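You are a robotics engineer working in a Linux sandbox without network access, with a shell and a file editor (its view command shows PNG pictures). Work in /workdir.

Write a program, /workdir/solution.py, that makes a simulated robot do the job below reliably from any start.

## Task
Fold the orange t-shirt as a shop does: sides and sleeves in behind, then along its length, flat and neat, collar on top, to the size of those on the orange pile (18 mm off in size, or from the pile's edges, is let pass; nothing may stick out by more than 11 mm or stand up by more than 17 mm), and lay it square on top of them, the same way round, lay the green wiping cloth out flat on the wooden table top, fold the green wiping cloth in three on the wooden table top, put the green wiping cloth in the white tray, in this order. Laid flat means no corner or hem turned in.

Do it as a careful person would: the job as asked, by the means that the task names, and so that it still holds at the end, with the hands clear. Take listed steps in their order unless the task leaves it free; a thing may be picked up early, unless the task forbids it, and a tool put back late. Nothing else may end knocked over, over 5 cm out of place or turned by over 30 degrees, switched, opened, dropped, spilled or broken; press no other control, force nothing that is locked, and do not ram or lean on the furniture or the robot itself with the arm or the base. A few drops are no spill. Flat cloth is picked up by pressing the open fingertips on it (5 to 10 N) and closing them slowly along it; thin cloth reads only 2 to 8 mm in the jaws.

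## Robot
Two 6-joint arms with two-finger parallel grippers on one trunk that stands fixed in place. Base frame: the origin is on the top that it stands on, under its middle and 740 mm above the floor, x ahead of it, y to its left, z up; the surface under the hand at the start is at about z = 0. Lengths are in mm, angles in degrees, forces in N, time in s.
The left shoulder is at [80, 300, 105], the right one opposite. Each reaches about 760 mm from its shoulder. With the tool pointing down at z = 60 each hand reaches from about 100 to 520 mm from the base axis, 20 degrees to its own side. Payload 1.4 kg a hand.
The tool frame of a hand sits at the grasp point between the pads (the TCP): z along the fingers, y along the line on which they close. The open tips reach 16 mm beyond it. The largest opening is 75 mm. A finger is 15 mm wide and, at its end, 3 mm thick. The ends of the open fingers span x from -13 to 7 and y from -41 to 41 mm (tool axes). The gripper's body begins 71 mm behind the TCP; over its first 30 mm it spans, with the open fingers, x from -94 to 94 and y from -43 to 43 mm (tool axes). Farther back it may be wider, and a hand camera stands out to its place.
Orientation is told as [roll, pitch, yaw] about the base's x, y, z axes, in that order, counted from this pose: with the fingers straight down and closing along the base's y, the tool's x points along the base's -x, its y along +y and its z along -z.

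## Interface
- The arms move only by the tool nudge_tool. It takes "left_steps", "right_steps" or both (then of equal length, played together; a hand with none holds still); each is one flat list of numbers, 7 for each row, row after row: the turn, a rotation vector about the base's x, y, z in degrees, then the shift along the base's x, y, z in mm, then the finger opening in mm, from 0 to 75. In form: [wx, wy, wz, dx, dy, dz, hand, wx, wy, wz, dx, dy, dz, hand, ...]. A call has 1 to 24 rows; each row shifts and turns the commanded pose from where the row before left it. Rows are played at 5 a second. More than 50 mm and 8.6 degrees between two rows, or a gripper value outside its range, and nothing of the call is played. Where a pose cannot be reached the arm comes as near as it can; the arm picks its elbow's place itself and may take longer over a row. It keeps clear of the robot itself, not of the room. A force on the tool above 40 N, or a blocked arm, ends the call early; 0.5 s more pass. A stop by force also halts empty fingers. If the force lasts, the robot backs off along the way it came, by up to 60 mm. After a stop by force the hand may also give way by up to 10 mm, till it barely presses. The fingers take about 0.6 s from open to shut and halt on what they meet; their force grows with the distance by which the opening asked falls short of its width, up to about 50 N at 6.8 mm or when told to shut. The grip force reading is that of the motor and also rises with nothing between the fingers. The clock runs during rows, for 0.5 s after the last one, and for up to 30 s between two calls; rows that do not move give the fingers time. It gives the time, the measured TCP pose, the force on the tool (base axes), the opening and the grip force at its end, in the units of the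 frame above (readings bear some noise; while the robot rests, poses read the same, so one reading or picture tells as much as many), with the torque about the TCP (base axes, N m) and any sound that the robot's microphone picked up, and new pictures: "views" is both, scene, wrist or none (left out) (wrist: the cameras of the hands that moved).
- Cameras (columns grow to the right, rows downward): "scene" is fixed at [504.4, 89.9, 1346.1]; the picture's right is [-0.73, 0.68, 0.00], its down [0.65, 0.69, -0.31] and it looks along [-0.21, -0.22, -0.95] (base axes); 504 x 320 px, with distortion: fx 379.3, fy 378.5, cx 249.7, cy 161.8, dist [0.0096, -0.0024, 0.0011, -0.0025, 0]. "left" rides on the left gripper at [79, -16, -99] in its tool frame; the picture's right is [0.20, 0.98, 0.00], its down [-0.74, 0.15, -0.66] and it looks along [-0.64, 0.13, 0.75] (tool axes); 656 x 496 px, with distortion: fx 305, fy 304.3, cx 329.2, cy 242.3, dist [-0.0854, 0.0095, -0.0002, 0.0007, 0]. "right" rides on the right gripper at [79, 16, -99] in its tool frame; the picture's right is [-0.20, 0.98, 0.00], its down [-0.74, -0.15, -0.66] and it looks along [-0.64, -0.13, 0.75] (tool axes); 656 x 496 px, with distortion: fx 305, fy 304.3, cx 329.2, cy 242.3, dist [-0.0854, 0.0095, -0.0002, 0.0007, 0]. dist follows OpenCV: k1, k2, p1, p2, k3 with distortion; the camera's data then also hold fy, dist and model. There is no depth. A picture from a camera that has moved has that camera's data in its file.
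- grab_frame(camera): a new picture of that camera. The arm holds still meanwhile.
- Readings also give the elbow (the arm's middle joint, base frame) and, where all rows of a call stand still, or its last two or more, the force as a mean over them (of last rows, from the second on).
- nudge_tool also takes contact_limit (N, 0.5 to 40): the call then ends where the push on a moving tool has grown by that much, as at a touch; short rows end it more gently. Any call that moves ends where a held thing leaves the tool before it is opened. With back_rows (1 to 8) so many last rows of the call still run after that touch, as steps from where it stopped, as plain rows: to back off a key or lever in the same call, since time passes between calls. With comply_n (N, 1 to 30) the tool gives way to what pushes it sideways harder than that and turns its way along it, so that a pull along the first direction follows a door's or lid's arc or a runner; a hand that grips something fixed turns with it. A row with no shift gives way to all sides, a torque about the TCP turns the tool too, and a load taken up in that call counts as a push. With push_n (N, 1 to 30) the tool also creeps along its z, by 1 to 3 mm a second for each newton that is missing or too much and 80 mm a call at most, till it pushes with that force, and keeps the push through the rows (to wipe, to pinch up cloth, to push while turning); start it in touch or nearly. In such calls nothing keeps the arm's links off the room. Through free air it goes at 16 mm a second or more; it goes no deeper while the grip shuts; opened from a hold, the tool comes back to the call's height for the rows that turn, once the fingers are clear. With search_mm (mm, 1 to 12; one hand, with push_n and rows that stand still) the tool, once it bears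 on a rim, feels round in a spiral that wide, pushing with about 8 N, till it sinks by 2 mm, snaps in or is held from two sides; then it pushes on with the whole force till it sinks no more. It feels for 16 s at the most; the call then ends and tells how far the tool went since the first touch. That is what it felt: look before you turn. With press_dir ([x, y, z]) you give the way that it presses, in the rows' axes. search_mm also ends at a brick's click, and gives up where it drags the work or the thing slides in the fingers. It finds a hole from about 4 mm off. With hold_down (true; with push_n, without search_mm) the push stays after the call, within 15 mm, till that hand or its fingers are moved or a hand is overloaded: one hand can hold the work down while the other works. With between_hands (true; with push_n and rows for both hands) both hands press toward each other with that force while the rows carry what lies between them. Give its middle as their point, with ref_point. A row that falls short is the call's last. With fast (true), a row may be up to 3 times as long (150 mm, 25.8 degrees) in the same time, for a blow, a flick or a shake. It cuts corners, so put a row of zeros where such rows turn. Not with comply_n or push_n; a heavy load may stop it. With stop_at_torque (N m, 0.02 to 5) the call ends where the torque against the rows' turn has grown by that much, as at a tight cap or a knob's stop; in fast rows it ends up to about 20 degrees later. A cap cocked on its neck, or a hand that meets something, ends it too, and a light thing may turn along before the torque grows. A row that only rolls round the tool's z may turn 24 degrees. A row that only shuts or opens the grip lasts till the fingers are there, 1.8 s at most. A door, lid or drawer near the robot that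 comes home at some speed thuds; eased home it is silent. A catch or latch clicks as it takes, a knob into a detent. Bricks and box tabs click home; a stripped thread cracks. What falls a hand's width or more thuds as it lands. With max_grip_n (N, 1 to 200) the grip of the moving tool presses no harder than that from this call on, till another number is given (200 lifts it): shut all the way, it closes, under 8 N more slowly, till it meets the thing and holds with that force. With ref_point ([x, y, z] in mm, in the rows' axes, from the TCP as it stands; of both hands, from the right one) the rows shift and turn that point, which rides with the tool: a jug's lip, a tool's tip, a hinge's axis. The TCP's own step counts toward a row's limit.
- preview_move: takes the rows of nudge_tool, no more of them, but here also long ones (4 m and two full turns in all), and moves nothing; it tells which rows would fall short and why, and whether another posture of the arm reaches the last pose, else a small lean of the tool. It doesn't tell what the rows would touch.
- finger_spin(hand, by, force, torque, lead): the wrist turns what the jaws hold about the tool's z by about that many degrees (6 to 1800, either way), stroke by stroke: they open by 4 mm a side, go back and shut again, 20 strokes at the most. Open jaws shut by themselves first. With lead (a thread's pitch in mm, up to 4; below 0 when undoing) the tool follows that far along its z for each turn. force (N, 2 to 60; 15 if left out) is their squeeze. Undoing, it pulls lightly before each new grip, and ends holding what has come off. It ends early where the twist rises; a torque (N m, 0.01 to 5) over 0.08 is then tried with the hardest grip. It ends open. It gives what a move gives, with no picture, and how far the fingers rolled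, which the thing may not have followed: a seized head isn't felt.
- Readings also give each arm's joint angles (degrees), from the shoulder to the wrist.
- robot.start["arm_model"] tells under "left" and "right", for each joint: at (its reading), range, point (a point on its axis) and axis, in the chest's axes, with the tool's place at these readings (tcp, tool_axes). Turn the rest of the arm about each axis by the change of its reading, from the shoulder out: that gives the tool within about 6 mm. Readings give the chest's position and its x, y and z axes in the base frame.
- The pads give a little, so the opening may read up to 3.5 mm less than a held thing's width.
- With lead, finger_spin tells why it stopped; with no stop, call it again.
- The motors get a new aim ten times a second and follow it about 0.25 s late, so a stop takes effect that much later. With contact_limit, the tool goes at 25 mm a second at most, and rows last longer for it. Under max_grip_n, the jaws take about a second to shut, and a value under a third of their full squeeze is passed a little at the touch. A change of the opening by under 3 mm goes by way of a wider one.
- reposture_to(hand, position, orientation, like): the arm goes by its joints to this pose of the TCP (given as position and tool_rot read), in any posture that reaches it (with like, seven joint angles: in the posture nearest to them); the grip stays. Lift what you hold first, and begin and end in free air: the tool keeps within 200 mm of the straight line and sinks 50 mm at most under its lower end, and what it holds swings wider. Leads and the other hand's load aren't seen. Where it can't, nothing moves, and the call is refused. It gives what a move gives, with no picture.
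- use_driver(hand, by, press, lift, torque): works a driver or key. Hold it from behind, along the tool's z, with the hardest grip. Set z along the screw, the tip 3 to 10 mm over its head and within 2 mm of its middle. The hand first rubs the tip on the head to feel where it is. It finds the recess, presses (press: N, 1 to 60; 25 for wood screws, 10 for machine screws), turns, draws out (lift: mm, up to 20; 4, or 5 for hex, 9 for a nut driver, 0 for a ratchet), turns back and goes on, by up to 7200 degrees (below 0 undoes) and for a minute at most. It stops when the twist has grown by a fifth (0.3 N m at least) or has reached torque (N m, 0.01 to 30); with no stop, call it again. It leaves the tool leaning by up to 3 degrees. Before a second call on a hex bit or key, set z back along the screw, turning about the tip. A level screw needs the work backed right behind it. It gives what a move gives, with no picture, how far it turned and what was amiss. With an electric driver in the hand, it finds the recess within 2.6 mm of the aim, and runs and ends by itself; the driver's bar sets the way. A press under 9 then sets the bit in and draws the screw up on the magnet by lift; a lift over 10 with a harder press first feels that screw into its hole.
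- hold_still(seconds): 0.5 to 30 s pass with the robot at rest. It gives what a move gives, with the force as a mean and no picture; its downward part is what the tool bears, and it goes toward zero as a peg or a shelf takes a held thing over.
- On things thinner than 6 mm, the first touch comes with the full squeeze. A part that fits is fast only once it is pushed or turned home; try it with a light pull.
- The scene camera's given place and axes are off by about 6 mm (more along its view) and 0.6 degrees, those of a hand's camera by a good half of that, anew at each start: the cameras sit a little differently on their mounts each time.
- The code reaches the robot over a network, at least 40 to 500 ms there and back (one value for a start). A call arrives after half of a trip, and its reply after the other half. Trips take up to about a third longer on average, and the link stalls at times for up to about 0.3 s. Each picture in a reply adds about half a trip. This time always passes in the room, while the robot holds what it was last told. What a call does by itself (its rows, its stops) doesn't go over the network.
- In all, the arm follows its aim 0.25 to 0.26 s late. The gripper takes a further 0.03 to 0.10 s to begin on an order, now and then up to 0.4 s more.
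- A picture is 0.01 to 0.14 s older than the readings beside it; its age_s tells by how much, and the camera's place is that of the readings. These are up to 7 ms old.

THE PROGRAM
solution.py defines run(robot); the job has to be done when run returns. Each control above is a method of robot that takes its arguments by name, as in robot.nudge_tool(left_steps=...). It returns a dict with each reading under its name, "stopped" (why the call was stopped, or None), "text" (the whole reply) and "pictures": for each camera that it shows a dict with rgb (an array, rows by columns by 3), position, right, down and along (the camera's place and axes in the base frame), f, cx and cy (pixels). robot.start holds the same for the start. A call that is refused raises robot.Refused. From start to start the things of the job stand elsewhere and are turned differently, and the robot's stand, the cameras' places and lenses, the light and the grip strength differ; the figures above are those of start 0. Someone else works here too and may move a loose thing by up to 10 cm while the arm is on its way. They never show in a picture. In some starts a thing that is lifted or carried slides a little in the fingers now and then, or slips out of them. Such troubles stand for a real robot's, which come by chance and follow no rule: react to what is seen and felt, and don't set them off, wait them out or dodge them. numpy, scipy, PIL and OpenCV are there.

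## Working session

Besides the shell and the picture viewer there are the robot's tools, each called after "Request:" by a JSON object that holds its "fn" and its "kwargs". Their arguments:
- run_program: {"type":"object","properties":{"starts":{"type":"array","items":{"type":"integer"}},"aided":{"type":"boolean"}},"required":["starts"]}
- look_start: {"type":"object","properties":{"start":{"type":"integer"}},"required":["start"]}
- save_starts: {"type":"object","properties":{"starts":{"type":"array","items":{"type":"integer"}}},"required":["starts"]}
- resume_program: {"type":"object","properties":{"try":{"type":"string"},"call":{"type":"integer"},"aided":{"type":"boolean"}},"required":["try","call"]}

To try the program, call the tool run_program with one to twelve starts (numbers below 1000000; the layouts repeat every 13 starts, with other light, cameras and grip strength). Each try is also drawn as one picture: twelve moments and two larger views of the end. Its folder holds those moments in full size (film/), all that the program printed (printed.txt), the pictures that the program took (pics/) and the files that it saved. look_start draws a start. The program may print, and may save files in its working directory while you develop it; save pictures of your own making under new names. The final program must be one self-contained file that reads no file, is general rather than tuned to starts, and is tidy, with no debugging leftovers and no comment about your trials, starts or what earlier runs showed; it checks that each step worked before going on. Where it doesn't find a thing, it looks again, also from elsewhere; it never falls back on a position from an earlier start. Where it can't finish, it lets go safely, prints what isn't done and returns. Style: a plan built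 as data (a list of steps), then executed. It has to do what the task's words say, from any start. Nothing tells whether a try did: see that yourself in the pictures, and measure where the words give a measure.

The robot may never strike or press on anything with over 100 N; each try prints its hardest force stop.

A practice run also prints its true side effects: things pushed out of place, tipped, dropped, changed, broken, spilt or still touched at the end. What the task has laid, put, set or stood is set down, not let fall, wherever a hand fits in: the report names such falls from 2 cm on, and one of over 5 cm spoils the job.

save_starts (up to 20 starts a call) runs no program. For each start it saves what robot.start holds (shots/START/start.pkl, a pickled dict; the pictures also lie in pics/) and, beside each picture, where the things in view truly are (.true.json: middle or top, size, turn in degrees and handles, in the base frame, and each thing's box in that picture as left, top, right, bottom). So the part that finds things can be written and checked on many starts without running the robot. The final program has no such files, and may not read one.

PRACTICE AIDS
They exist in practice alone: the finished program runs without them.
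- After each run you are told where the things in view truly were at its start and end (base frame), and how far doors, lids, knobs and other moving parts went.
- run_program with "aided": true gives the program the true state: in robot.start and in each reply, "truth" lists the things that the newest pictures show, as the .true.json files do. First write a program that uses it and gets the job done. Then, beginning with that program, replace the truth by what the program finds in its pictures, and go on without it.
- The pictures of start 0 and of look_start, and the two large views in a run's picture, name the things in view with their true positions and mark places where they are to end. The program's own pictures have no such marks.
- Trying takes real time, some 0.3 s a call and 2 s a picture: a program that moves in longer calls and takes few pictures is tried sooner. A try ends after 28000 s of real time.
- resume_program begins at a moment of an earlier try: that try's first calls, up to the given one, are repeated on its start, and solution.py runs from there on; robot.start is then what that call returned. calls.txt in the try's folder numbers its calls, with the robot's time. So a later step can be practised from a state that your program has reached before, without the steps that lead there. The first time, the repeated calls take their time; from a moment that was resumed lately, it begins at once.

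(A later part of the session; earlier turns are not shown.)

Request:
{"fn": "run_program", "kwargs": {"starts": [1,2,3,5,7,10,0,4,6,8,9,11], "aided": true}}

```text
start 1: the program ran to its end; ended at 134 s after 118 calls; force stops 0; side effects: none; picture: runs/013_start1/film.png
truly, at the start (base frame, mm): orange t-shirt middle [441.0, -249.0, 2.0], its own corners (two of the hem, then the upper outer ends) [[701.0, -67.0, 2.0], [701.0, -431.0, 3.0], [314.0, -524.0, 3.0], [314.0, 26.0, 3.0]], the middle of its top edge [217.0, -249.0, 2.0], 100% lying open; green wiping cloth middle [142.0, -624.0, 16.0], its own corners [[146.0, -738.0, 1.0], [97.0, -679.0, 1.0], [15.0, -573.0, 1.0], [222.0, -669.0, 1.0]], 29% lying open; wooden table top top [340.0, -159.0, 0.0], turned 90.0 degrees; wiper tray top [258.0, 216.0, 4.0], turned -89.0 degrees; white tray middle [258.0, 216.0, 13.0], turned -89.0 degrees; folded orange t-shirt middle [523.0, 164.0, 31.0], turned 100.0 degrees; folded orange t-shirt middle [520.0, 165.0, 10.0], turned 97.0 degrees
truly, at the end (base frame, mm): orange t-shirt middle [476.0, -206.0, 13.0], its own corners (two of the hem, then the upper outer ends) [[369.0, -304.0, 6.0], [359.0, -143.0, 6.0], [466.0, -250.0, 5.0], [436.0, -153.0, 19.0]], the middle of its top edge [361.0, -221.0, 7.0], 26% lying open; green wiping cloth middle [142.0, -624.0, 16.0], its own corners [[146.0, -738.0, 1.0], [97.0, -679.0, 1.0], [15.0, -573.0, 1.0], [222.0, -669.0, 1.0]], 29% lying open; wooden table top top [340.0, -159.0, 0.0], turned 90.0 degrees; wiper tray top [258.0, 216.0, 4.0], turned -89.0 degrees; white tray middle [258.0, 216.0, 13.0], turned -89.0 degrees; folded orange t-shirt middle [522.0, 165.0, 31.0], turned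 100.0 degrees; folded orange t-shirt middle [520.0, 165.0, 10.0], turned 98.0 degrees

start 2: the program ran to its end; ended at 153 s after 118 calls; force stops 1, the hardest at 40 N; side effects: none; picture: runs/013_start2/film.png
truly, at the start (base frame, mm): orange t-shirt middle [441.0, -249.0, 2.0], its own corners (two of the hem, then the upper outer ends) [[701.0, -67.0, 2.0], [701.0, -431.0, 3.0], [314.0, -524.0, 3.0], [314.0, 26.0, 3.0]], the middle of its top edge [217.0, -249.0, 2.0], 100% lying open; green wiping cloth middle [171.0, -631.0, 16.0], its own corners [[224.0, -726.0, 1.0], [159.0, -712.0, 1.0], [66.0, -648.0, 1.0], [236.0, -661.0, 3.0]], 27% lying open; wooden table top top [340.0, -159.0, 0.0], turned 90.0 degrees; wiper tray top [258.0, 222.0, 4.0], turned 109.0 degrees; white tray middle [258.0, 222.0, 13.0], turned 109.0 degrees; folded orange t-shirt middle [573.0, 213.0, 31.0], turned 93.0 degrees; folded orange t-shirt middle [573.0, 219.0, 10.0], turned 91.0 degrees
truly, at the end (base frame, mm): orange t-shirt middle [584.0, 167.0, 53.0], its own corners (two of the hem, then the upper outer ends) [[450.0, 155.0, 38.0], [457.0, 293.0, 47.0], [611.0, 89.0, 21.0], [619.0, 116.0, 45.0]], the middle of its top edge [584.0, 39.0, 2.0], 28% lying open; green wiping cloth middle [171.0, -631.0, 16.0], its own corners [[224.0, -726.0, 1.0], [159.0, -712.0, 1.0], [66.0, -648.0, 1.0], [236.0, -661.0, 3.0]], 27% lying open; wooden table top top [340.0, -159.0, 0.0], turned 90.0 degrees; wiper tray top [258.0, 222.0, 4.0], turned 109.0 degrees; white tray middle [258.0, 222.0, 13.0], turned 109.0 degrees; folded orange t-shirt middle [573.0, 213.0, 31.0], turned 93.0 degrees; folded orange t-shirt middle [573.0, 219.0,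 10.0], turned 91.0 degrees

start 3: the program ran to its end; ended at 139 s after 120 calls; force stops 0; side effects: none; picture: runs/013_start3/film.png
truly, at the start (base frame, mm): orange t-shirt middle [391.0, -249.0, 2.0], its own corners (two of the hem, then the upper outer ends) [[651.0, -67.0, 2.0], [651.0, -431.0, 3.0], [264.0, -524.0, 3.0], [264.0, 26.0, 3.0]], the middle of its top edge [167.0, -249.0, 2.0], 100% lying open; green wiping cloth middle [98.0, -620.0, 20.0], its own corners [[127.0, -715.0, 5.0], [67.0, -678.0, 1.0], [-25.0, -602.0, 4.0], [180.0, -660.0, 1.0]], 23% lying open; wooden table top top [290.0, -159.0, 0.0], turned 90.0 degrees; wiper tray top [240.0, 226.0, 4.0], turned 90.0 degrees; white tray middle [240.0, 226.0, 13.0], turned 90.0 degrees; folded orange t-shirt middle [515.0, 91.0, 31.0], turned 91.0 degrees; folded orange t-shirt middle [518.0, 99.0, 10.0], turned 89.0 degrees
truly, at the end (base frame, mm): orange t-shirt middle [460.0, -216.0, 13.0], its own corners (two of the hem, then the upper outer ends) [[363.0, -310.0, 6.0], [365.0, -128.0, 6.0], [469.0, -202.0, 5.0], [423.0, -175.0, 11.0]], the middle of its top edge [333.0, -227.0, 2.0], 28% lying open; green wiping cloth middle [98.0, -620.0, 20.0], its own corners [[127.0, -715.0, 5.0], [67.0, -678.0, 1.0], [-25.0, -602.0, 4.0], [180.0, -660.0, 1.0]], 23% lying open; wooden table top top [290.0, -159.0, 0.0], turned 90.0 degrees; wiper tray top [240.0, 226.0, 4.0], turned 90.0 degrees; white tray middle [240.0, 226.0, 13.0], turned 90.0 degrees; folded orange t-shirt middle [520.0, 99.0, 31.0], turned 100.0 degrees; folded orange t-shirt middle [516.0, 99.0, 10.0], turned 95.0 degrees

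start 5: the program ran to its end; ended at 142 s after 112 calls; force stops 0; side effects: none; picture: runs/013_start5/film.png
truly, at the start (base frame, mm): orange t-shirt middle [441.0, -249.0, 2.0], its own corners (two of the hem, then the upper outer ends) [[701.0, -67.0, 2.0], [701.0, -431.0, 3.0], [314.0, -524.0, 3.0], [314.0, 26.0, 3.0]], the middle of its top edge [217.0, -249.0, 2.0], 100% lying open; green wiping cloth middle [137.0, -631.0, 19.0], its own corners [[176.0, -738.0, 6.0], [123.0, -707.0, 1.0], [35.0, -634.0, 1.0], [247.0, -623.0, 1.0]], 27% lying open; wooden table top top [340.0, -159.0, 0.0], turned 90.0 degrees; wiper tray top [290.0, 226.0, 4.0], turned 90.0 degrees; white tray middle [290.0, 226.0, 13.0], turned 90.0 degrees; folded orange t-shirt middle [556.0, 151.0, 31.0], turned 104.0 degrees; folded orange t-shirt middle [554.0, 153.0, 10.0], turned 101.0 degrees
truly, at the end (base frame, mm): orange t-shirt middle [603.0, 194.0, 62.0], its own corners (two of the hem, then the upper outer ends) [[500.0, 71.0, 47.0], [658.0, 74.0, 29.0], [592.0, 289.0, 1.0], [586.0, 180.0, 45.0]], the middle of its top edge [511.0, 258.0, 43.0], 23% lying open; green wiping cloth middle [137.0, -631.0, 19.0], its own corners [[176.0, -738.0, 6.0], [123.0, -707.0, 1.0], [35.0, -634.0, 1.0], [247.0, -623.0, 1.0]], 27% lying open; wooden table top top [340.0, -159.0, 0.0], turned 90.0 degrees; white tray middle [290.0, 226.0, 13.0], turned 90.0 degrees; folded orange t-shirt middle [556.0, 170.0, 31.0], turned 109.0 degrees; folded orange t-shirt middle [554.0, 157.0, 10.0], turned 102.0 degrees

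start 7: the program ran to its end; ended at 133 s after 118 calls; force stops 0; side effects: none; picture: runs/013_start7/film.png
truly, at the start (base frame, mm): orange t-shirt middle [441.0, -249.0, 2.0], its own corners (two of the hem, then the upper outer ends) [[701.0, -67.0, 2.0], [701.0, -431.0, 3.0], [314.0, -524.0, 3.0], [314.0, 26.0, 3.0]], the middle of its top edge [217.0, -249.0, 2.0], 100% lying open; green wiping cloth middle [178.0, -642.0, 19.0], its own corners [[216.0, -750.0, 1.0], [147.0, -708.0, 1.0], [57.0, -626.0, 1.0], [262.0, -684.0, 1.0]], 28% lying open; wooden table top top [340.0, -159.0, 0.0], turned 90.0 degrees; wiper tray top [290.0, 226.0, 4.0], turned 90.0 degrees; white tray middle [290.0, 226.0, 13.0], turned 90.0 degrees; folded orange t-shirt middle [574.0, 187.0, 31.0], turned 94.0 degrees; folded orange t-shirt middle [573.0, 193.0, 10.0], turned 91.0 degrees
truly, at the end (base frame, mm): orange t-shirt middle [479.0, -214.0, 14.0], its own corners (two of the hem, then the upper outer ends) [[394.0, -322.0, 6.0], [366.0, -144.0, 6.0], [487.0, -214.0, 5.0], [496.0, -213.0, 12.0]], the middle of its top edge [358.0, -238.0, 4.0], 27% lying open; green wiping cloth middle [178.0, -642.0, 19.0], its own corners [[216.0, -750.0, 1.0], [147.0, -708.0, 1.0], [57.0, -626.0, 1.0], [262.0, -684.0, 1.0]], 28% lying open; wooden table top top [340.0, -159.0, 0.0], turned 90.0 degrees; wiper tray top [290.0, 226.0, 4.0], turned 90.0 degrees; white tray middle [290.0, 226.0, 13.0], turned 90.0 degrees; folded orange t-shirt middle [574.0, 187.0, 31.0], turned 94.0 degrees; folded orange t-shirt middle [573.0, 193.0, 10.0], turned 91.0 degrees

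start 10: the program ran to its end; ended at 162 s after 110 calls; force stops 0; side effects: none; picture: runs/013_start10/film.png
truly, at the start (base frame, mm): orange t-shirt middle [441.0, -249.0, 2.0], its own corners (two of the hem, then the upper outer ends) [[701.0, -67.0, 2.0], [701.0, -431.0, 3.0], [314.0, -524.0, 3.0], [314.0, 26.0, 3.0]], the middle of its top edge [217.0, -249.0, 2.0], 100% lying open; green wiping cloth middle [175.0, -628.0, 16.0], its own corners [[197.0, -733.0, 1.0], [140.0, -693.0, 1.0], [45.0, -611.0, 1.0], [254.0, -658.0, 1.0]], 30% lying open; wooden table top top [340.0, -159.0, 0.0], turned 90.0 degrees; wiper tray top [290.0, 226.0, 4.0], turned 90.0 degrees; white tray middle [290.0, 226.0, 13.0], turned 90.0 degrees; folded orange t-shirt middle [552.0, 226.0, 31.0], turned 97.0 degrees; folded orange t-shirt middle [550.0, 230.0, 10.0], turned 94.0 degrees
truly, at the end (base frame, mm): orange t-shirt middle [639.0, 204.0, 50.0], its own corners (two of the hem, then the upper outer ends) [[576.0, 121.0, 49.0], [578.0, 119.0, 24.0], [609.0, 323.0, 43.0], [642.0, 200.0, 50.0]], the middle of its top edge [537.0, 200.0, 44.0], 27% lying open; green wiping cloth middle [175.0, -628.0, 16.0], its own corners [[197.0, -733.0, 1.0], [140.0, -693.0, 1.0], [45.0, -611.0, 1.0], [254.0, -658.0, 1.0]], 30% lying open; wooden table top top [340.0, -159.0, 0.0], turned 90.0 degrees; wiper tray top [290.0, 226.0, 4.0], turned 90.0 degrees; white tray middle [290.0, 226.0, 13.0], turned 90.0 degrees; folded orange t-shirt middle [552.0, 226.0, 31.0], turned 97.0 degrees

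start 0: the program ran to its end; ended at 71 s after 64 calls; force stops 0; side effects: camp tee on the floor; picture: runs/013_start0/film.png
truly, at the start (base frame, mm): orange t-shirt middle [423.0, -229.0, 2.0], its own corners (two of the hem, then the upper outer ends) [[686.0, -51.0, 2.0], [679.0, -416.0, 3.0], [291.0, -501.0, 3.0], [301.0, 48.0, 3.0]], the middle of its top edge [199.0, -225.0, 2.0], 100% lying open; green wiping cloth middle [230.0, -614.0, 20.0], its own corners [[243.0, -724.0, 3.0], [199.0, -675.0, 1.0], [108.0, -598.0, 4.0], [307.0, -653.0, 1.0]], 28% lying open; wooden table top top [340.0, -159.0, 0.0], turned 90.0 degrees; wiper tray top [265.0, 266.0, 4.0], turned 76.0 degrees; white tray middle [265.0, 266.0, 13.0], turned 76.0 degrees; folded orange t-shirt middle [554.0, 129.0, 31.0], turned 83.0 degrees; folded orange t-shirt middle [557.0, 143.0, 10.0], turned 80.0 degrees
truly, at the end (base frame, mm): orange t-shirt middle [828.0, -207.0, -724.0], its own corners (two of the hem, then the upper outer ends) [[734.0, -255.0, -738.0], [743.0, -386.0, -736.0], [731.0, -169.0, -711.0], [705.0, -228.0, -730.0]], the middle of its top edge [827.0, -47.0, -738.0], 35% lying open; green wiping cloth middle [232.0, -606.0, 16.0], its own corners [[243.0, -724.0, 3.0], [199.0, -675.0, 1.0], [108.0, -574.0, 2.0], [298.0, -646.0, 1.0]], 30% lying open; wooden table top top [340.0, -159.0, 0.0], turned 90.0 degrees; wiper tray top [265.0, 266.0, 4.0], turned 76.0 degrees; white tray middle [265.0, 266.0, 13.0], turned 76.0 degrees; folded orange t-shirt middle [554.0, 129.0, 31.0], turned 83.0 degrees; folded orange t-shirt middle [557.0, 143.0, 10.0], turned 80.0 degrees

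start 4: the program ran to its end; ended at 160 s after 126 calls; force stops 0; side effects: camp tee on the floor; picture: runs/013_start4/film.png
truly, at the start (base frame, mm): orange t-shirt middle [441.0, -249.0, 2.0], its own corners (two of the hem, then the upper outer ends) [[701.0, -67.0, 2.0], [701.0, -431.0, 3.0], [314.0, -524.0, 3.0], [314.0, 26.0, 3.0]], the middle of its top edge [217.0, -249.0, 2.0], 100% lying open; green wiping cloth middle [200.0, -637.0, 19.0], its own corners [[201.0, -751.0, 8.0], [160.0, -697.0, 1.0], [101.0, -624.0, 1.0], [304.0, -678.0, 1.0]], 27% lying open; wooden table top top [340.0, -159.0, 0.0], turned 90.0 degrees; wiper tray top [267.0, 240.0, 4.0], turned -77.0 degrees; white tray middle [267.0, 240.0, 13.0], turned -77.0 degrees; folded orange t-shirt middle [566.0, 133.0, 31.0], turned 94.0 degrees; folded orange t-shirt middle [566.0, 139.0, 10.0], turned 91.0 degrees
truly, at the end (base frame, mm): orange t-shirt middle [817.0, -282.0, -715.0], its own corners (two of the hem, then the upper outer ends) [[967.0, -202.0, -738.0], [821.0, -419.0, -738.0], [824.0, -401.0, -739.0], [800.0, -264.0, -739.0]], the middle of its top edge [711.0, -200.0, -737.0], 29% lying open; green wiping cloth middle [304.0, -280.0, 10.0], its own corners [[457.0, -371.0, 5.0], [240.0, -426.0, 1.0], [296.0, -104.0, 22.0], [175.0, -206.0, 1.0]], 51% lying open; wooden table top top [340.0, -159.0, 0.0], turned 90.0 degrees; wiper tray top [267.0, 240.0, 4.0], turned -77.0 degrees; white tray middle [267.0, 240.0, 13.0], turned -77.0 degrees; folded orange t-shirt middle [566.0, 133.0, 31.0], turned 94.0 degrees; folded orange t-shirt middle [566.0, 139.0, 10.0], turned 91.0 degrees

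start 6: the program ran to its end; ended at 89 s after 64 calls; force stops 7, the hardest at 49 N; side effects: camp tee on the floor; picture: runs/013_start6/film.png
truly, at the start (base frame, mm): orange t-shirt middle [441.0, -249.0, 2.0], its own corners (two of the hem, then the upper outer ends) [[701.0, -67.0, 2.0], [701.0, -431.0, 3.0], [314.0, -524.0, 3.0], [314.0, 26.0, 3.0]], the middle of its top edge [217.0, -249.0, 2.0], 100% lying open; green wiping cloth middle [216.0, -639.0, 17.0], its own corners [[221.0, -756.0, 8.0], [186.0, -708.0, 1.0], [104.0, -635.0, 1.0], [313.0, -668.0, 2.0]], 30% lying open; wooden table top top [340.0, -159.0, 0.0], turned 90.0 degrees; wiper tray top [251.0, 267.0, 4.0], turned -92.0 degrees; white tray middle [251.0, 267.0, 13.0], turned -92.0 degrees; folded orange t-shirt middle [524.0, 190.0, 31.0], turned 86.0 degrees; folded orange t-shirt middle [526.0, 201.0, 10.0], turned 84.0 degrees
truly, at the end (base frame, mm): orange t-shirt middle [780.0, -288.0, -723.0], its own corners (two of the hem, then the upper outer ends) [[923.0, -187.0, -738.0], [920.0, -380.0, -738.0], [850.0, -402.0, -739.0], [809.0, -177.0, -739.0]], the middle of its top edge [645.0, -272.0, -732.0], 31% lying open; green wiping cloth middle [216.0, -639.0, 17.0], its own corners [[221.0, -756.0, 7.0], [186.0, -708.0, 1.0], [104.0, -635.0, 1.0], [313.0, -668.0, 2.0]], 30% lying open; wooden table top top [340.0, -159.0, 0.0], turned 90.0 degrees; wiper tray top [251.0, 267.0, 4.0], turned -92.0 degrees; white tray middle [251.0, 267.0, 13.0], turned -92.0 degrees; folded orange t-shirt middle [524.0, 190.0, 31.0], turned 86.0 degrees; folded orange t-shirt middle [526.0, 201.0, 10.0], turned 84.0 degrees

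start 8: the program ran to its end; ended at 134 s after 94 calls; force stops 0; side effects: camp tee on the floor; picture: runs/013_start8/film.png
truly, at the start (base frame, mm): orange t-shirt middle [401.0, -233.0, 2.0], its own corners (two of the hem, then the upper outer ends) [[662.0, -52.0, 2.0], [659.0, -417.0, 3.0], [272.0, -506.0, 3.0], [276.0, 42.0, 3.0]], the middle of its top edge [177.0, -231.0, 2.0], 100% lying open; green wiping cloth middle [136.0, -647.0, 18.0], its own corners [[155.0, -756.0, 9.0], [110.0, -717.0, 1.0], [3.0, -608.0, 6.0], [206.0, -686.0, 6.0]], 27% lying open; wooden table top top [290.0, -159.0, 0.0], turned 90.0 degrees; wiper tray top [240.0, 226.0, 4.0], turned 90.0 degrees; folded orange t-shirt middle [500.0, 212.0, 31.0], turned 91.0 degrees; folded orange t-shirt middle [502.0, 220.0, 10.0], turned 89.0 degrees; white tray middle [240.0, 226.0, 13.0], turned 90.0 degrees
truly, at the end (base frame, mm): orange t-shirt middle [893.0, -290.0, -723.0], its own corners (two of the hem, then the upper outer ends) [[965.0, -197.0, -738.0], [890.0, -403.0, -738.0], [966.0, -314.0, -739.0], [890.0, -126.0, -739.0]], the middle of its top edge [742.0, -353.0, -731.0], 32% lying open; green wiping cloth middle [330.0, -258.0, 8.0], its own corners [[302.0, -32.0, 2.0], [296.0, -233.0, 1.0], [303.0, -464.0, 20.0], [268.0, -270.0, 6.0]], 50% lying open; wooden table top top [290.0, -159.0, 0.0], turned 90.0 degrees; wiper tray top [240.0, 226.0, 4.0], turned 90.0 degrees; white tray middle [240.0, 226.0, 13.0], turned 90.0 degrees; folded orange t-shirt middle [500.0, 212.0, 31.0], turned 91.0 degrees; folded orange t-shirt middle [502.0, 220.0, 10.0], turned 89.0 degrees

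start 9: the program ran to its end; ended at 86 s after 63 calls; force stops 0; side effects: camp tee on the floor; picture: runs/013_start9/film.png
truly, at the start (base frame, mm): orange t-shirt middle [391.0, -249.0, 2.0], its own corners (two of the hem, then the upper outer ends) [[651.0, -67.0, 2.0], [651.0, -431.0, 3.0], [264.0, -524.0, 3.0], [264.0, 26.0, 3.0]], the middle of its top edge [167.0, -249.0, 2.0], 100% lying open; green wiping cloth middle [108.0, -633.0, 19.0], its own corners [[140.0, -733.0, 1.0], [83.0, -700.0, 1.0], [9.0, -638.0, 3.0], [177.0, -663.0, 3.0]], 27% lying open; wooden table top top [290.0, -159.0, 0.0], turned 90.0 degrees; wiper tray top [240.0, 226.0, 4.0], turned 90.0 degrees; folded orange t-shirt middle [502.0, 145.0, 31.0], turned 99.0 degrees; white tray middle [240.0, 226.0, 13.0], turned 90.0 degrees; folded orange t-shirt middle [499.0, 147.0, 10.0], turned 97.0 degrees
truly, at the end (base frame, mm): green wiping cloth middle [316.0, -336.0, 8.0], its own corners [[368.0, -370.0, 1.0], [346.0, -441.0, 1.0], [271.0, -334.0, 3.0], [381.0, -249.0, 3.0]], 50% lying open; wooden table top top [290.0, -159.0, 0.0], turned 90.0 degrees; wiper tray top [240.0, 226.0, 4.0], turned 90.0 degrees; white tray middle [240.0, 226.0, 13.0], turned 90.0 degrees; folded orange t-shirt middle [502.0, 145.0, 31.0], turned 99.0 degrees; folded orange t-shirt middle [499.0, 147.0, 10.0], turned 97.0 degrees

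start 11: the program ran to its end; ended at 78 s after 63 calls; force stops 0; side effects: camp tee on the floor; picture: runs/013_start11/film.png
truly, at the start (base frame, mm): orange t-shirt middle [441.0, -249.0, 2.0], its own corners (two of the hem, then the upper outer ends) [[701.0, -67.0, 2.0], [701.0, -431.0, 3.0], [314.0, -524.0, 3.0], [314.0, 26.0, 3.0]], the middle of its top edge [217.0, -249.0, 2.0], 100% lying open; green wiping cloth middle [232.0, -627.0, 16.0], its own corners [[232.0, -738.0, 1.0], [195.0, -689.0, 1.0], [113.0, -564.0, 1.0], [323.0, -657.0, 4.0]], 30% lying open; wooden table top top [340.0, -159.0, 0.0], turned 90.0 degrees; wiper tray top [290.0, 226.0, 4.0], turned 90.0 degrees; white tray middle [290.0, 226.0, 13.0], turned 90.0 degrees; folded orange t-shirt middle [548.0, 145.0, 31.0], turned 94.0 degrees; folded orange t-shirt middle [547.0, 151.0, 10.0], turned 92.0 degrees
truly, at the end (base frame, mm): orange t-shirt middle [847.0, -282.0, -724.0], its own corners (two of the hem, then the upper outer ends) [[961.0, -233.0, -738.0], [1025.0, -358.0, -738.0], [969.0, -366.0, -739.0], [896.0, -147.0, -739.0]], the middle of its top edge [719.0, -315.0, -738.0], 34% lying open; green wiping cloth middle [224.0, -622.0, 14.0], its own corners [[233.0, -739.0, 1.0], [195.0, -689.0, 1.0], [96.0, -554.0, 1.0], [296.0, -653.0, 3.0]], 34% lying open; wooden table top top [340.0, -159.0, 0.0], turned 90.0 degrees; wiper tray top [290.0, 226.0, 4.0], turned 90.0 degrees; white tray middle [290.0, 226.0, 13.0], turned 90.0 degrees; folded orange t-shirt middle [548.0, 145.0, 31.0], turned 94.0 degrees; folded orange t-shirt middle [547.0, 151.0, 10.0], turned 92.0 degrees
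```

```bash
cd /workdir; for n in 1 2 3; do echo "=== $n"; grep -E 'STEP|SETBACK|far |strip|packet|jaws|held|clear|pile|TRUTH' runs/013_start$n/log.txt | cut -c1-260; done
```

```text
=== 1
STEP fold_side {'sign': 1} call 0
TRUTH 2 1.8 {'centre': [441.0, -249.0, 2.0], 'top_z': 7.0, 'own_corners': [[701.0, -67.0, 2.0], [701.0, -431.0, 3.0], [314.0, -524.0, 3.0], [314.0, 26.0, 3.0]], 'lies_open': 1.0, 'neck': [217.0, -249.0, 2.0]}
 10 held     t=10.3 |r [352.2 -24.8   5.6] err[-2.9 -0.8 -7.1] rot[-0.5  0.4 -0.2] F[ 0.2 -1.  -1.2] w3.7 
STEP fold_side {'sign': -1} call 19
TRUTH 21 22.4 {'centre': [441.0, -282.0, 5.0], 'top_z': 27.0, 'own_corners': [[693.0, -165.0, 8.0], [698.0, -430.0, 3.0], [311.0, -517.0, 2.0], [318.0, -325.0, 15.0]], 'lies_open': 0.77, 'neck': [219.0, -241.0, 2.0]}
 29 held     t=31.2 |r [ 351.6 -472.8    6.7] err[-1.9 -1.6 -5.3] rot[0.1 0.7 0.2] F[-0.7 -0.3 -0.7] w3.3 
STEP swing_strip {} call 38
TRUTH 40 43.6 {'centre': [441.0, -255.0, 8.0], 'top_z': 41.0, 'own_corners': [[691.0, -165.0, 8.0], [689.0, -345.0, 11.0], [298.0, -218.0, 15.0], [328.0, -312.0, 23.0]], 'lies_open': 0.51, 'neck': [220.0, -251.0, 2.0]}
strip [ 211.9 -261.7] 0.1 486 194 near 200 far 759 [[96, 96, 95, 97, 97, 99, 99], [92, 99, 97, 97, 97, 99, 101]]
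TRUTH 44 52.2 {'centre': [436.0, -209.0, 8.0], 'top_z': 41.0, 'own_corners': [[641.0, -45.0, 7.0], [699.0, -216.0, 9.0], [291.0, -218.0, 14.0], [346.0, -300.0, 24.0]], 'lies_open': 0.52, 'neck': [225.0, -270.0, 2.0]}
strip [ 216.7 -290.6] 18.6 487 194 near 232 far 659 [[101, 98, 96, 96, 98, 102, 103], [89, 96, 98, 99, 99, 100, 100]]
STEP fold_length {'height': 90} call 44
TRUTH 45 52.2 {'centre': [436.0, -209.0, 8.0], 'top_z': 41.0, 'own_corners': [[641.0, -45.0, 7.0], [699.0, -216.0, 9.0], [291.0, -218.0, 14.0], [346.0, -300.0, 24.0]], 'lies_open': 0.52, 'neck': [225.0, -270.0, 2.0]}
 56 held     t=61.8 |l [ 210.7 -207.7   19.4] err[1.2 0.2 4.7] rot[-0.5 -0.2  0.1] F[-1.3  2.5  0.8] w3.6 |r [ 261.  -336.1    6.4] err[-0.4 -3.  -4.3] rot[-0.5  0.3  0.4] F[ 0.4  0.3 -1. ] w3.2 
jaws {'left': array([40., 79.]), 'right': array([ 30.7, -65.3])} 1.283313473925368 72.15423579900317
clear [62, 43]
STEP turn_round {} call 62
TRUTH 64 73.5 {'centre': [577.0, -165.0, 14.0], 'top_z': 39.0, 'own_corners': [[657.0, -46.0, 6.0], [710.0, -213.0, 7.0], [571.0, -123.0, 5.0], [627.0, -205.0, 20.0]], 'lies_open': 0.26, 'neck': [683.0, -119.0, 8.0]}
packet [ 585.2 -169.2] 20.8 241 205
 72 held     t=81.7 |r [ 502.1 -192.7   12.1] err[-5.2 -3.2 -1.4] rot[-0.2  1.2  0.4] F[ 0.  -1.1 -0.5] w5.0 
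STEP stack {} call 76
TRUTH 78 98.0 {'centre': [480.0, -204.0, 13.0], 'top_z': 42.0, 'own_corners': [[366.0, -301.0, 7.0], [361.0, -120.0, 7.0], [472.0, -248.0, 6.0], [440.0, -152.0, 20.0]], 'lies_open': 0.26, 'neck': [370.0, -218.0, 6.0]}
packet [ 472.1 -217.6] 1.0 238 160
pile [542.7 164.8   7.3] [{'name': 'folded orange t-shirt', 'centre': [522.0, 165.0, 31.0], 'size': [215.0, 244.0, 21.0], 'yaw': 100.0, 'tilt': 0, 'foot_top_z': [21.0, 41.0]}, {'name': 'folded orange t-shirt', 'centre': [520.0, 165.0, 10.0], 'size': [215.0, 24
 95 held     t=112.2 |l [ 354.3 -132.8   15.4] err[-0.9  6.   0.7] rot[0.6 0.3 0.1] F[ 0.5  1.  -0.6] w0.4 |r [ 377.1 -287.9   11.5] err[ 0.3 -6.  -0.2] rot[-1.1 -0.1  0.4] F[-1.1  0.   0.6] w4.3 
SETBACK the fingers shut on nothing
STEP stack {} call 96
TRUTH 98 116.0 {'centre': [477.0, -205.0, 13.0], 'top_z': 39.0, 'own_corners': [[369.0, -300.0, 6.0], [361.0, -140.0, 6.0], [467.0, -249.0, 5.0], [438.0, -151.0, 19.0]], 'lies_open': 0.26, 'neck': [363.0, -219.0, 7.0]}
packet [ 467.8 -220.2] 0.9 241 157
pile [543.6 165.1   7.5] [{'name': 'folded orange t-shirt', 'centre': [522.0, 165.0, 31.0], 'size': [215.0, 244.0, 21.0], 'yaw': 100.0, 'tilt': 0, 'foot_top_z': [21.0, 41.0]}, {'name': 'folded orange t-shirt', 'centre': [520.0, 165.0, 10.0], 'size': [215.0, 24
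115 held     t=129.5 |l [ 361.7 -135.    22. ] err[-0.3  3.2  7.3] rot[ 0.3 -0.1 -0.1] F[-0.4  1.2  0.1] w0.0 |r [ 377.2 -289.8   11.9] err[ 0.2 -4.4  0.2] rot[-0.5  0.1  0.4] F[-0.7 -0.4  0.9] w5.2 
SETBACK the fingers shut on nothing
TRUTH 118 133.3 {'centre': [476.0, -206.0, 13.0], 'top_z': 39.0, 'own_corners': [[369.0, -304.0, 6.0], [359.0, -143.0, 6.0], [466.0, -250.0, 5.0], [436.0, -153.0, 19.0]], 'lies_open': 0.26, 'neck': [361.0, -221.0, 7.0]}
=== 2
STEP fold_side {'sign': 1} call 0
TRUTH 2 1.8 {'centre': [441.0, -249.0, 2.0], 'top_z': 7.0, 'own_corners': [[701.0, -67.0, 2.0], [701.0, -431.0, 3.0], [314.0, -524.0, 3.0], [314.0, 26.0, 3.0]], 'lies_open': 1.0, 'neck': [217.0, -249.0, 2.0]}
 10 held     t=10.1 |r [360.4 -37.6   5.9] err[-3.3 -0.1 -6.8] rot[-0.2  0.8 -0.1] F[-0.8 -0.2 -0.7] w3.1 
STEP fold_side {'sign': -1} call 19
TRUTH 21 21.9 {'centre': [442.0, -283.0, 5.0], 'top_z': 28.0, 'own_corners': [[694.0, -172.0, 6.0], [698.0, -431.0, 3.0], [310.0, -517.0, 2.0], [321.0, -324.0, 9.0]], 'lies_open': 0.76, 'neck': [220.0, -240.0, 2.0]}
 29 held     t=30.5 |r [ 356.4 -464.9    5. ] err[-5.1 -1.3 -7. ] rot[ 0.2  1.2 -0.1] F[ 0.2 -0.3 -1.3] w2.5 
STEP swing_strip {} call 38
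TRUTH 40 42.5 {'centre': [449.0, -238.0, 8.0], 'top_z': 38.0, 'own_corners': [[694.0, -174.0, 6.0], [689.0, -345.0, 12.0], [310.0, -199.0, 13.0], [327.0, -290.0, 19.0]], 'lies_open': 0.5, 'neck': [234.0, -204.0, 2.0]}
strip [ 208.7 -211.1] -6.0 487 194 near 182 far 760 [[100, 98, 96, 94, 97, 105, 108], [91, 95, 98, 100, 99, 96, 91]]
TRUTH 44 51.5 {'centre': [440.0, -195.0, 8.0], 'top_z': 38.0, 'own_corners': [[661.0, -58.0, 6.0], [702.0, -223.0, 11.0], [293.0, -205.0, 13.0], [340.0, -285.0, 18.0]], 'lies_open': 0.52, 'neck': [224.0, -232.0, 2.0]}
strip [ 201.2 -246. ] 13.8 488 195 near 204 far 656 [[101, 99, 96, 95, 99, 103, 101], [90, 96, 98, 99, 100, 100, 100]]
STEP fold_length {'height': 60} call 44
TRUTH 45 51.5 {'centre': [440.0, -195.0, 8.0], 'top_z': 38.0, 'own_corners': [[661.0, -58.0, 6.0], [702.0, -223.0, 11.0], [293.0, -205.0, 13.0], [340.0, -285.0, 18.0]], 'lies_open': 0.52, 'neck': [224.0, -232.0, 2.0]}
 56 held     t=60.9 |l [ 219.3 -190.9   18.5] err[0.6 1.2 4.1] rot[-0.4  0.1 -0. ] F[-2.   4.5 -0.4] w3.4 |r [ 257.  -308.5    7.3] err[-0.2 -2.6 -3.4] rot[-0.3  0.1  0.2] F[ 2.  -0.4  0. ] w4.5 
jaws {'left': array([40. , 79.9]), 'right': array([ 32.5, -62.6])} 1.4542806357419025 71.25426807394423
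clear [90, 38]
STEP turn_round {} call 64
TRUTH 68 76.8 {'centre': [592.0, -166.0, 14.0], 'top_z': 50.0, 'own_corners': [[713.0, -59.0, 6.0], [747.0, -225.0, 10.0], [562.0, -172.0, 12.0], [630.0, -208.0, 21.0]], 'lies_open': 0.28, 'neck': [666.0, -140.0, 22.0]}
packet [ 598.6 -156.2] 12.2 259 199
 76 held     t=85.0 |r [ 537.  -184.7   12.2] err[-5.2 -1.3 -1.9] rot[-0.3  1.1  0.2] F[-4.8 -1.9 -1.5] w5.9 
STEP stack {'bite': 34, 'back': 32} call 80
TRUTH 82 114.5 {'centre': [469.0, -195.0, 13.0], 'top_z': 52.0, 'own_corners': [[297.0, -249.0, 6.0], [326.0, -83.0, 8.0], [493.0, -196.0, 5.0], [468.0, -148.0, 23.0]], 'lies_open': 0.3, 'neck': [402.0, -194.0, 6.0]}
packet [ 425.2 -188.2] -7.7 282 199
pile [572.7 247.3   1.9] [{'name': 'folded orange t-shirt', 'centre': [573.0, 213.0, 31.0], 'size': [215.0, 244.0, 21.0], 'yaw': 93.0, 'tilt': 0, 'foot_top_z': [21.0, 41.0]}]
 99 held     t=128.4 |l [ 339.9 -133.9   15.6] err[1.7 4.4 1.1] rot[ 0.6 -0.1 -0.3] F[-1.4  1.8  0.1] w6.0 |r [ 322.6 -249.    11.4] err[ 0.6 -2.2  0.2] rot[-0.6 -0.4  0.1] F[ 0.1 -0.4  0.9] w3.8 
jaws {'left': array([-99.2,  67.8]), 'right': array([-106.3,  -67.2])}
far 149 hang 244
TRUTH 118 153.2 {'centre': [584.0, 167.0, 53.0], 'top_z': 95.0, 'own_corners': [[450.0, 155.0, 38.0], [457.0, 293.0, 47.0], [611.0, 89.0, 21.0], [619.0, 116.0, 45.0]], 'lies_open': 0.28, 'neck': [584.0, 39.0, 2.0]}
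=== 3
STEP fold_side {'sign': 1, 'roll': 35} call 0
TRUTH 2 2.0 {'centre': [391.0, -249.0, 2.0], 'top_z': 7.0, 'own_corners': [[651.0, -67.0, 2.0], [651.0, -431.0, 3.0], [264.0, -524.0, 3.0], [264.0, 26.0, 3.0]], 'lies_open': 1.0, 'neck': [167.0, -249.0, 2.0]}
 10 held     t=10.8 |r [304.9 -20.3   6.7] err[-2.1 -0.8 -5.6] rot[-0.5  0.5 -0.1] F[-0.5 -0.4 -0.3] w3.3 
STEP fold_side {'sign': -1, 'roll': 35} call 19
TRUTH 21 23.3 {'centre': [392.0, -283.0, 5.0], 'top_z': 28.0, 'own_corners': [[646.0, -170.0, 7.0], [649.0, -431.0, 3.0], [261.0, -519.0, 2.0], [275.0, -324.0, 17.0]], 'lies_open': 0.77, 'neck': [170.0, -243.0, 2.0]}
 29 held     t=32.1 |r [ 305.3 -480.4    5.7] err[-3.9 -1.4 -5.9] rot[0.2 1.  0.1] F[-0.7  0.  -0.4] w4.0 
STEP swing_strip {} call 38
TRUTH 40 44.6 {'centre': [392.0, -254.0, 8.0], 'top_z': 39.0, 'own_corners': [[645.0, -171.0, 7.0], [640.0, -344.0, 11.0], [253.0, -224.0, 15.0], [280.0, -304.0, 25.0]], 'lies_open': 0.5, 'neck': [171.0, -253.0, 2.0]}
strip [ 173.9 -247.6] 0.1 498 196 near 160 far 729 [[96, 97, 97, 97, 99, 101, 102], [93, 97, 97, 99, 99, 101, 102]]
TRUTH 44 52.9 {'centre': [396.0, -224.0, 8.0], 'top_z': 39.0, 'own_corners': [[626.0, -95.0, 7.0], [654.0, -264.0, 10.0], [254.0, -222.0, 15.0], [295.0, -297.0, 25.0]], 'lies_open': 0.52, 'neck': [177.0, -265.0, 2.0]}
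strip [ 179.1 -266. ] 12.3 500 201 near 185 far 664 [[100, 98, 97, 98, 104, 108, 107], [91, 97, 100, 103, 104, 105, 107]]
STEP fold_length {'height': 130} call 44
TRUTH 45 52.9 {'centre': [396.0, -224.0, 8.0], 'top_z': 39.0, 'own_corners': [[626.0, -95.0, 7.0], [654.0, -264.0, 10.0], [254.0, -222.0, 15.0], [295.0, -297.0, 25.0]], 'lies_open': 0.52, 'neck': [177.0, -265.0, 2.0]}
 50 press    t=59.0 |l [ 185.6 -174.4   11.9] err[0. 0. 0.] rot[0. 0. 0.] F[ 0.1 -1.   0.4] w29.5 |r [ 211.3 -346.6   14.6] err[0. 0. 0.] rot[0. 0. 0.] F[-0.1 -0.2  0. ] w29.9  right hand out of reach, approached as far as the arm can: row 1 (row 1: the arm wo
 53 shut     t=61.2 |l [ 185.3 -175.    11. ] err[0. 0. 0.] rot[0. 0. 0.] F[0.1 1.5 1. ] w23.6 |r [ 210.9 -346.4   14.1] err[0. 0. 0.] rot[0. 0. 0.] F[-0.9 -0.5  0.2] w24.1  right hand out of reach, approached as far as the arm can: row 1 (row 1: the arm would
 56 held     t=63.3 |l [ 189.  -187.1   13. ] err[0. 0. 0.] rot[0. 0. 0.] F[-0.1 -0.2  0.4] w2.9 |r [ 211.4 -346.5   13.9] err[0. 0. 0.] rot[0. 0. 0.] F[ 0.6  0.3 -0.3] w2.2  right hand out of reach, approached as far as the arm can: row 1 (row 1: the arm woul
jaws {'left': array([40. , 76.8]), 'right': array([ 28.4, -63.8])} 0.572475952188455 70.27878169401532
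clear [71, 48]
STEP turn_round {'bite': 38} call 62
TRUTH 66 77.5 {'centre': [545.0, -192.0, 14.0], 'top_z': 57.0, 'own_corners': [[627.0, -95.0, 7.0], [654.0, -265.0, 6.0], [538.0, -206.0, 5.0], [588.0, -227.0, 11.0]], 'lies_open': 0.26, 'neck': [626.0, -189.0, 22.0]}
packet [ 566.1 -181.1] 11.6 250 209
 74 held     t=86.8 |r [ 459.6 -205.8   10.3] err[-6.4 -0.6 -2.6] rot[0.  1.2 0.3] F[-1.  -0.8  0.3] w3.5 
STEP stack {'bite': 38} call 78
TRUTH 80 102.8 {'centre': [464.0, -209.0, 14.0], 'top_z': 51.0, 'own_corners': [[365.0, -294.0, 7.0], [368.0, -122.0, 6.0], [471.0, -198.0, 5.0], [426.0, -171.0, 11.0]], 'lies_open': 0.25, 'neck': [376.0, -203.0, 28.0]}
packet [ 473.2 -205.1] 4.7 246 210
pile [549.5 114.1   6.7] [{'name': 'folded orange t-shirt', 'centre': [520.0, 99.0, 31.0], 'size': [215.0, 244.0, 21.0], 'yaw': 100.0, 'tilt': 0, 'foot_top_z': [21.0, 41.0]}, {'name': 'folded orange t-shirt', 'centre': [516.0, 99.0, 10.0], 'size': [215.0, 244.
 97 held     t=117.2 |l [ 346.8 -149.4   19.7] err[1.7 2.7 4.9] rot[ 0.3 -0.3  0.1] F[ 0.  -1.4  1.3] w0.1 |r [ 380.  -291.9   11.4] err[-0.2 -8.8 -0.3] rot[-1.8  0.3  0.2] F[-0.5 -1.   1.9] w4.8 
SETBACK the fingers shut on nothing
STEP stack {'bite': 38} call 98
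TRUTH 100 121.3 {'centre': [462.0, -213.0, 13.0], 'top_z': 36.0, 'own_corners': [[365.0, -302.0, 7.0], [366.0, -125.0, 6.0], [470.0, -200.0, 5.0], [424.0, -172.0, 11.0]], 'lies_open': 0.27, 'neck': [336.0, -219.0, 2.0]}
packet [ 467.8 -207.7] 4.0 255 211
pile [552.  113.7   5.8] [{'name': 'folded orange t-shirt', 'centre': [520.0, 99.0, 31.0], 'size': [215.0, 244.0, 21.0], 'yaw': 100.0, 'tilt': 0, 'foot_top_z': [21.0, 41.0]}, {'name': 'folded orange t-shirt', 'centre': [516.0, 99.0, 10.0], 'size': [215.0, 244.
117 held     t=135.2 |l [ 349.2 -141.4   15.6] err[-2.6  4.2  0.9] rot[ 1.2  0.1 -0.2] F[-1.8  2.9 -0.2] w0.1 |r [ 379.8 -294.1   11.1] err[ 0.5 -7.  -0.6] rot[-1.4 -0.1  0.4] F[ 1.3 -0.3 -0.2] w7.4 
SETBACK the fingers shut on nothing
TRUTH 120 139.1 {'centre': [460.0, -216.0, 13.0], 'top_z': 38.0, 'own_corners': [[363.0, -310.0, 6.0], [365.0, -128.0, 6.0], [469.0, -202.0, 5.0], [423.0, -175.0, 11.0]], 'lies_open': 0.28, 'neck': [333.0, -227.0, 2.0]}
```

```bash
cd /workdir; cat tools/tops.py tools/mont.py; ls runs/013_start1
```

```text
import sys,glob
from PIL import Image, ImageDraw
# usage: tops.py width x0,x1,y0,y1 run... ; one row per run
w=int(sys.argv[1]); x0,x1,y0,y1=map(float,sys.argv[2].split(','))
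rows=[sorted(glob.glob(r if '*' in r else r+'/top_*.png')) for r in sys.argv[3:]]
box=[int(v/1.5) for v in (450-y1,760-x1,450-y0,760-x0)]
h=int(w*(box[3]-box[1])/(box[2]-box[0]))
W=Image.new('RGB',(w*max(map(len,rows)),h*len(rows)))
for i,r in enumerate(rows):
    for j,f in enumerate(r):
        im=Image.open(f).crop(box).resize((w,h),Image.LANCZOS)
        ImageDraw.Draw(im).text((3,3),f.split('/')[-2][4:]+' '+f.split('/')[-1][4:-4],fill=(0,0,255)); W.paste(im,(w*j,h*i))
W.save('/workdir/v/a.png')
import sys
from PIL import Image, ImageDraw
def mont(files,out,cols=3,w=500):
    import os
    if os.path.exists(out): os.remove(out)
    files=[f for f in files if os.path.exists(f)]
    ims=[Image.open(f).convert('RGB') for f in files]
    h=max(int(w*i.size[1]/i.size[0]) for i in ims)
    W=Image.new('RGB',(w*cols,h*((len(ims)+cols-1)//cols)))
    for k,(f,i) in enumerate(zip(files,ims)):
        i=i.resize((w,int(w*i.size[1]/i.size[0])),Image.LANCZOS)
        ImageDraw.Draw(i).text((4,4),f.split('/')[-1][:-4],fill=(0,0,255))
        W.paste(i,(w*(k%cols),h*(k//cols)))
    W.save(out)
if __name__=='__main__':
    mont(sys.argv[3:],'/workdir/v/a.png',int(sys.argv[1]),int(sys.argv[2]))
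calls.txt
film
film.png
log.pkl
log.txt
pics
printed.txt
solution.py
top_002_s.png
top_021_s.png
top_040_s.png
top_044_s.png
top_045_s.png
top_059_land.png
top_064_s.png
top_078_s.png
top_098_s.png
top_118_s.png
w_007_press.png
w_009_shut.png
w_019_after.png
w_026_press.png
w_028_shut.png
w_038_after.png
w_051_press.png
w_052_press.png
w_054_shut.png
w_055_shut.png
w_060_land.png
w_061_land.png
w_069_press.png
w_071_shut.png
w_075_towed.png
w_082_pile.png
w_083_pile.png
w_090_press.png
w_091_press.png
w_093_shut.png
w_094_shut.png
w_102_pile.png
w_103_pile.png
w_110_press.png
w_111_press.png
w_113_shut.png
w_114_shut.png
```

```bash
cd /workdir; python3 tools/tops.py 230 150,760,-480,380 runs/013_start{1,2,3,5,7,10}
```

```text
(no output)
```

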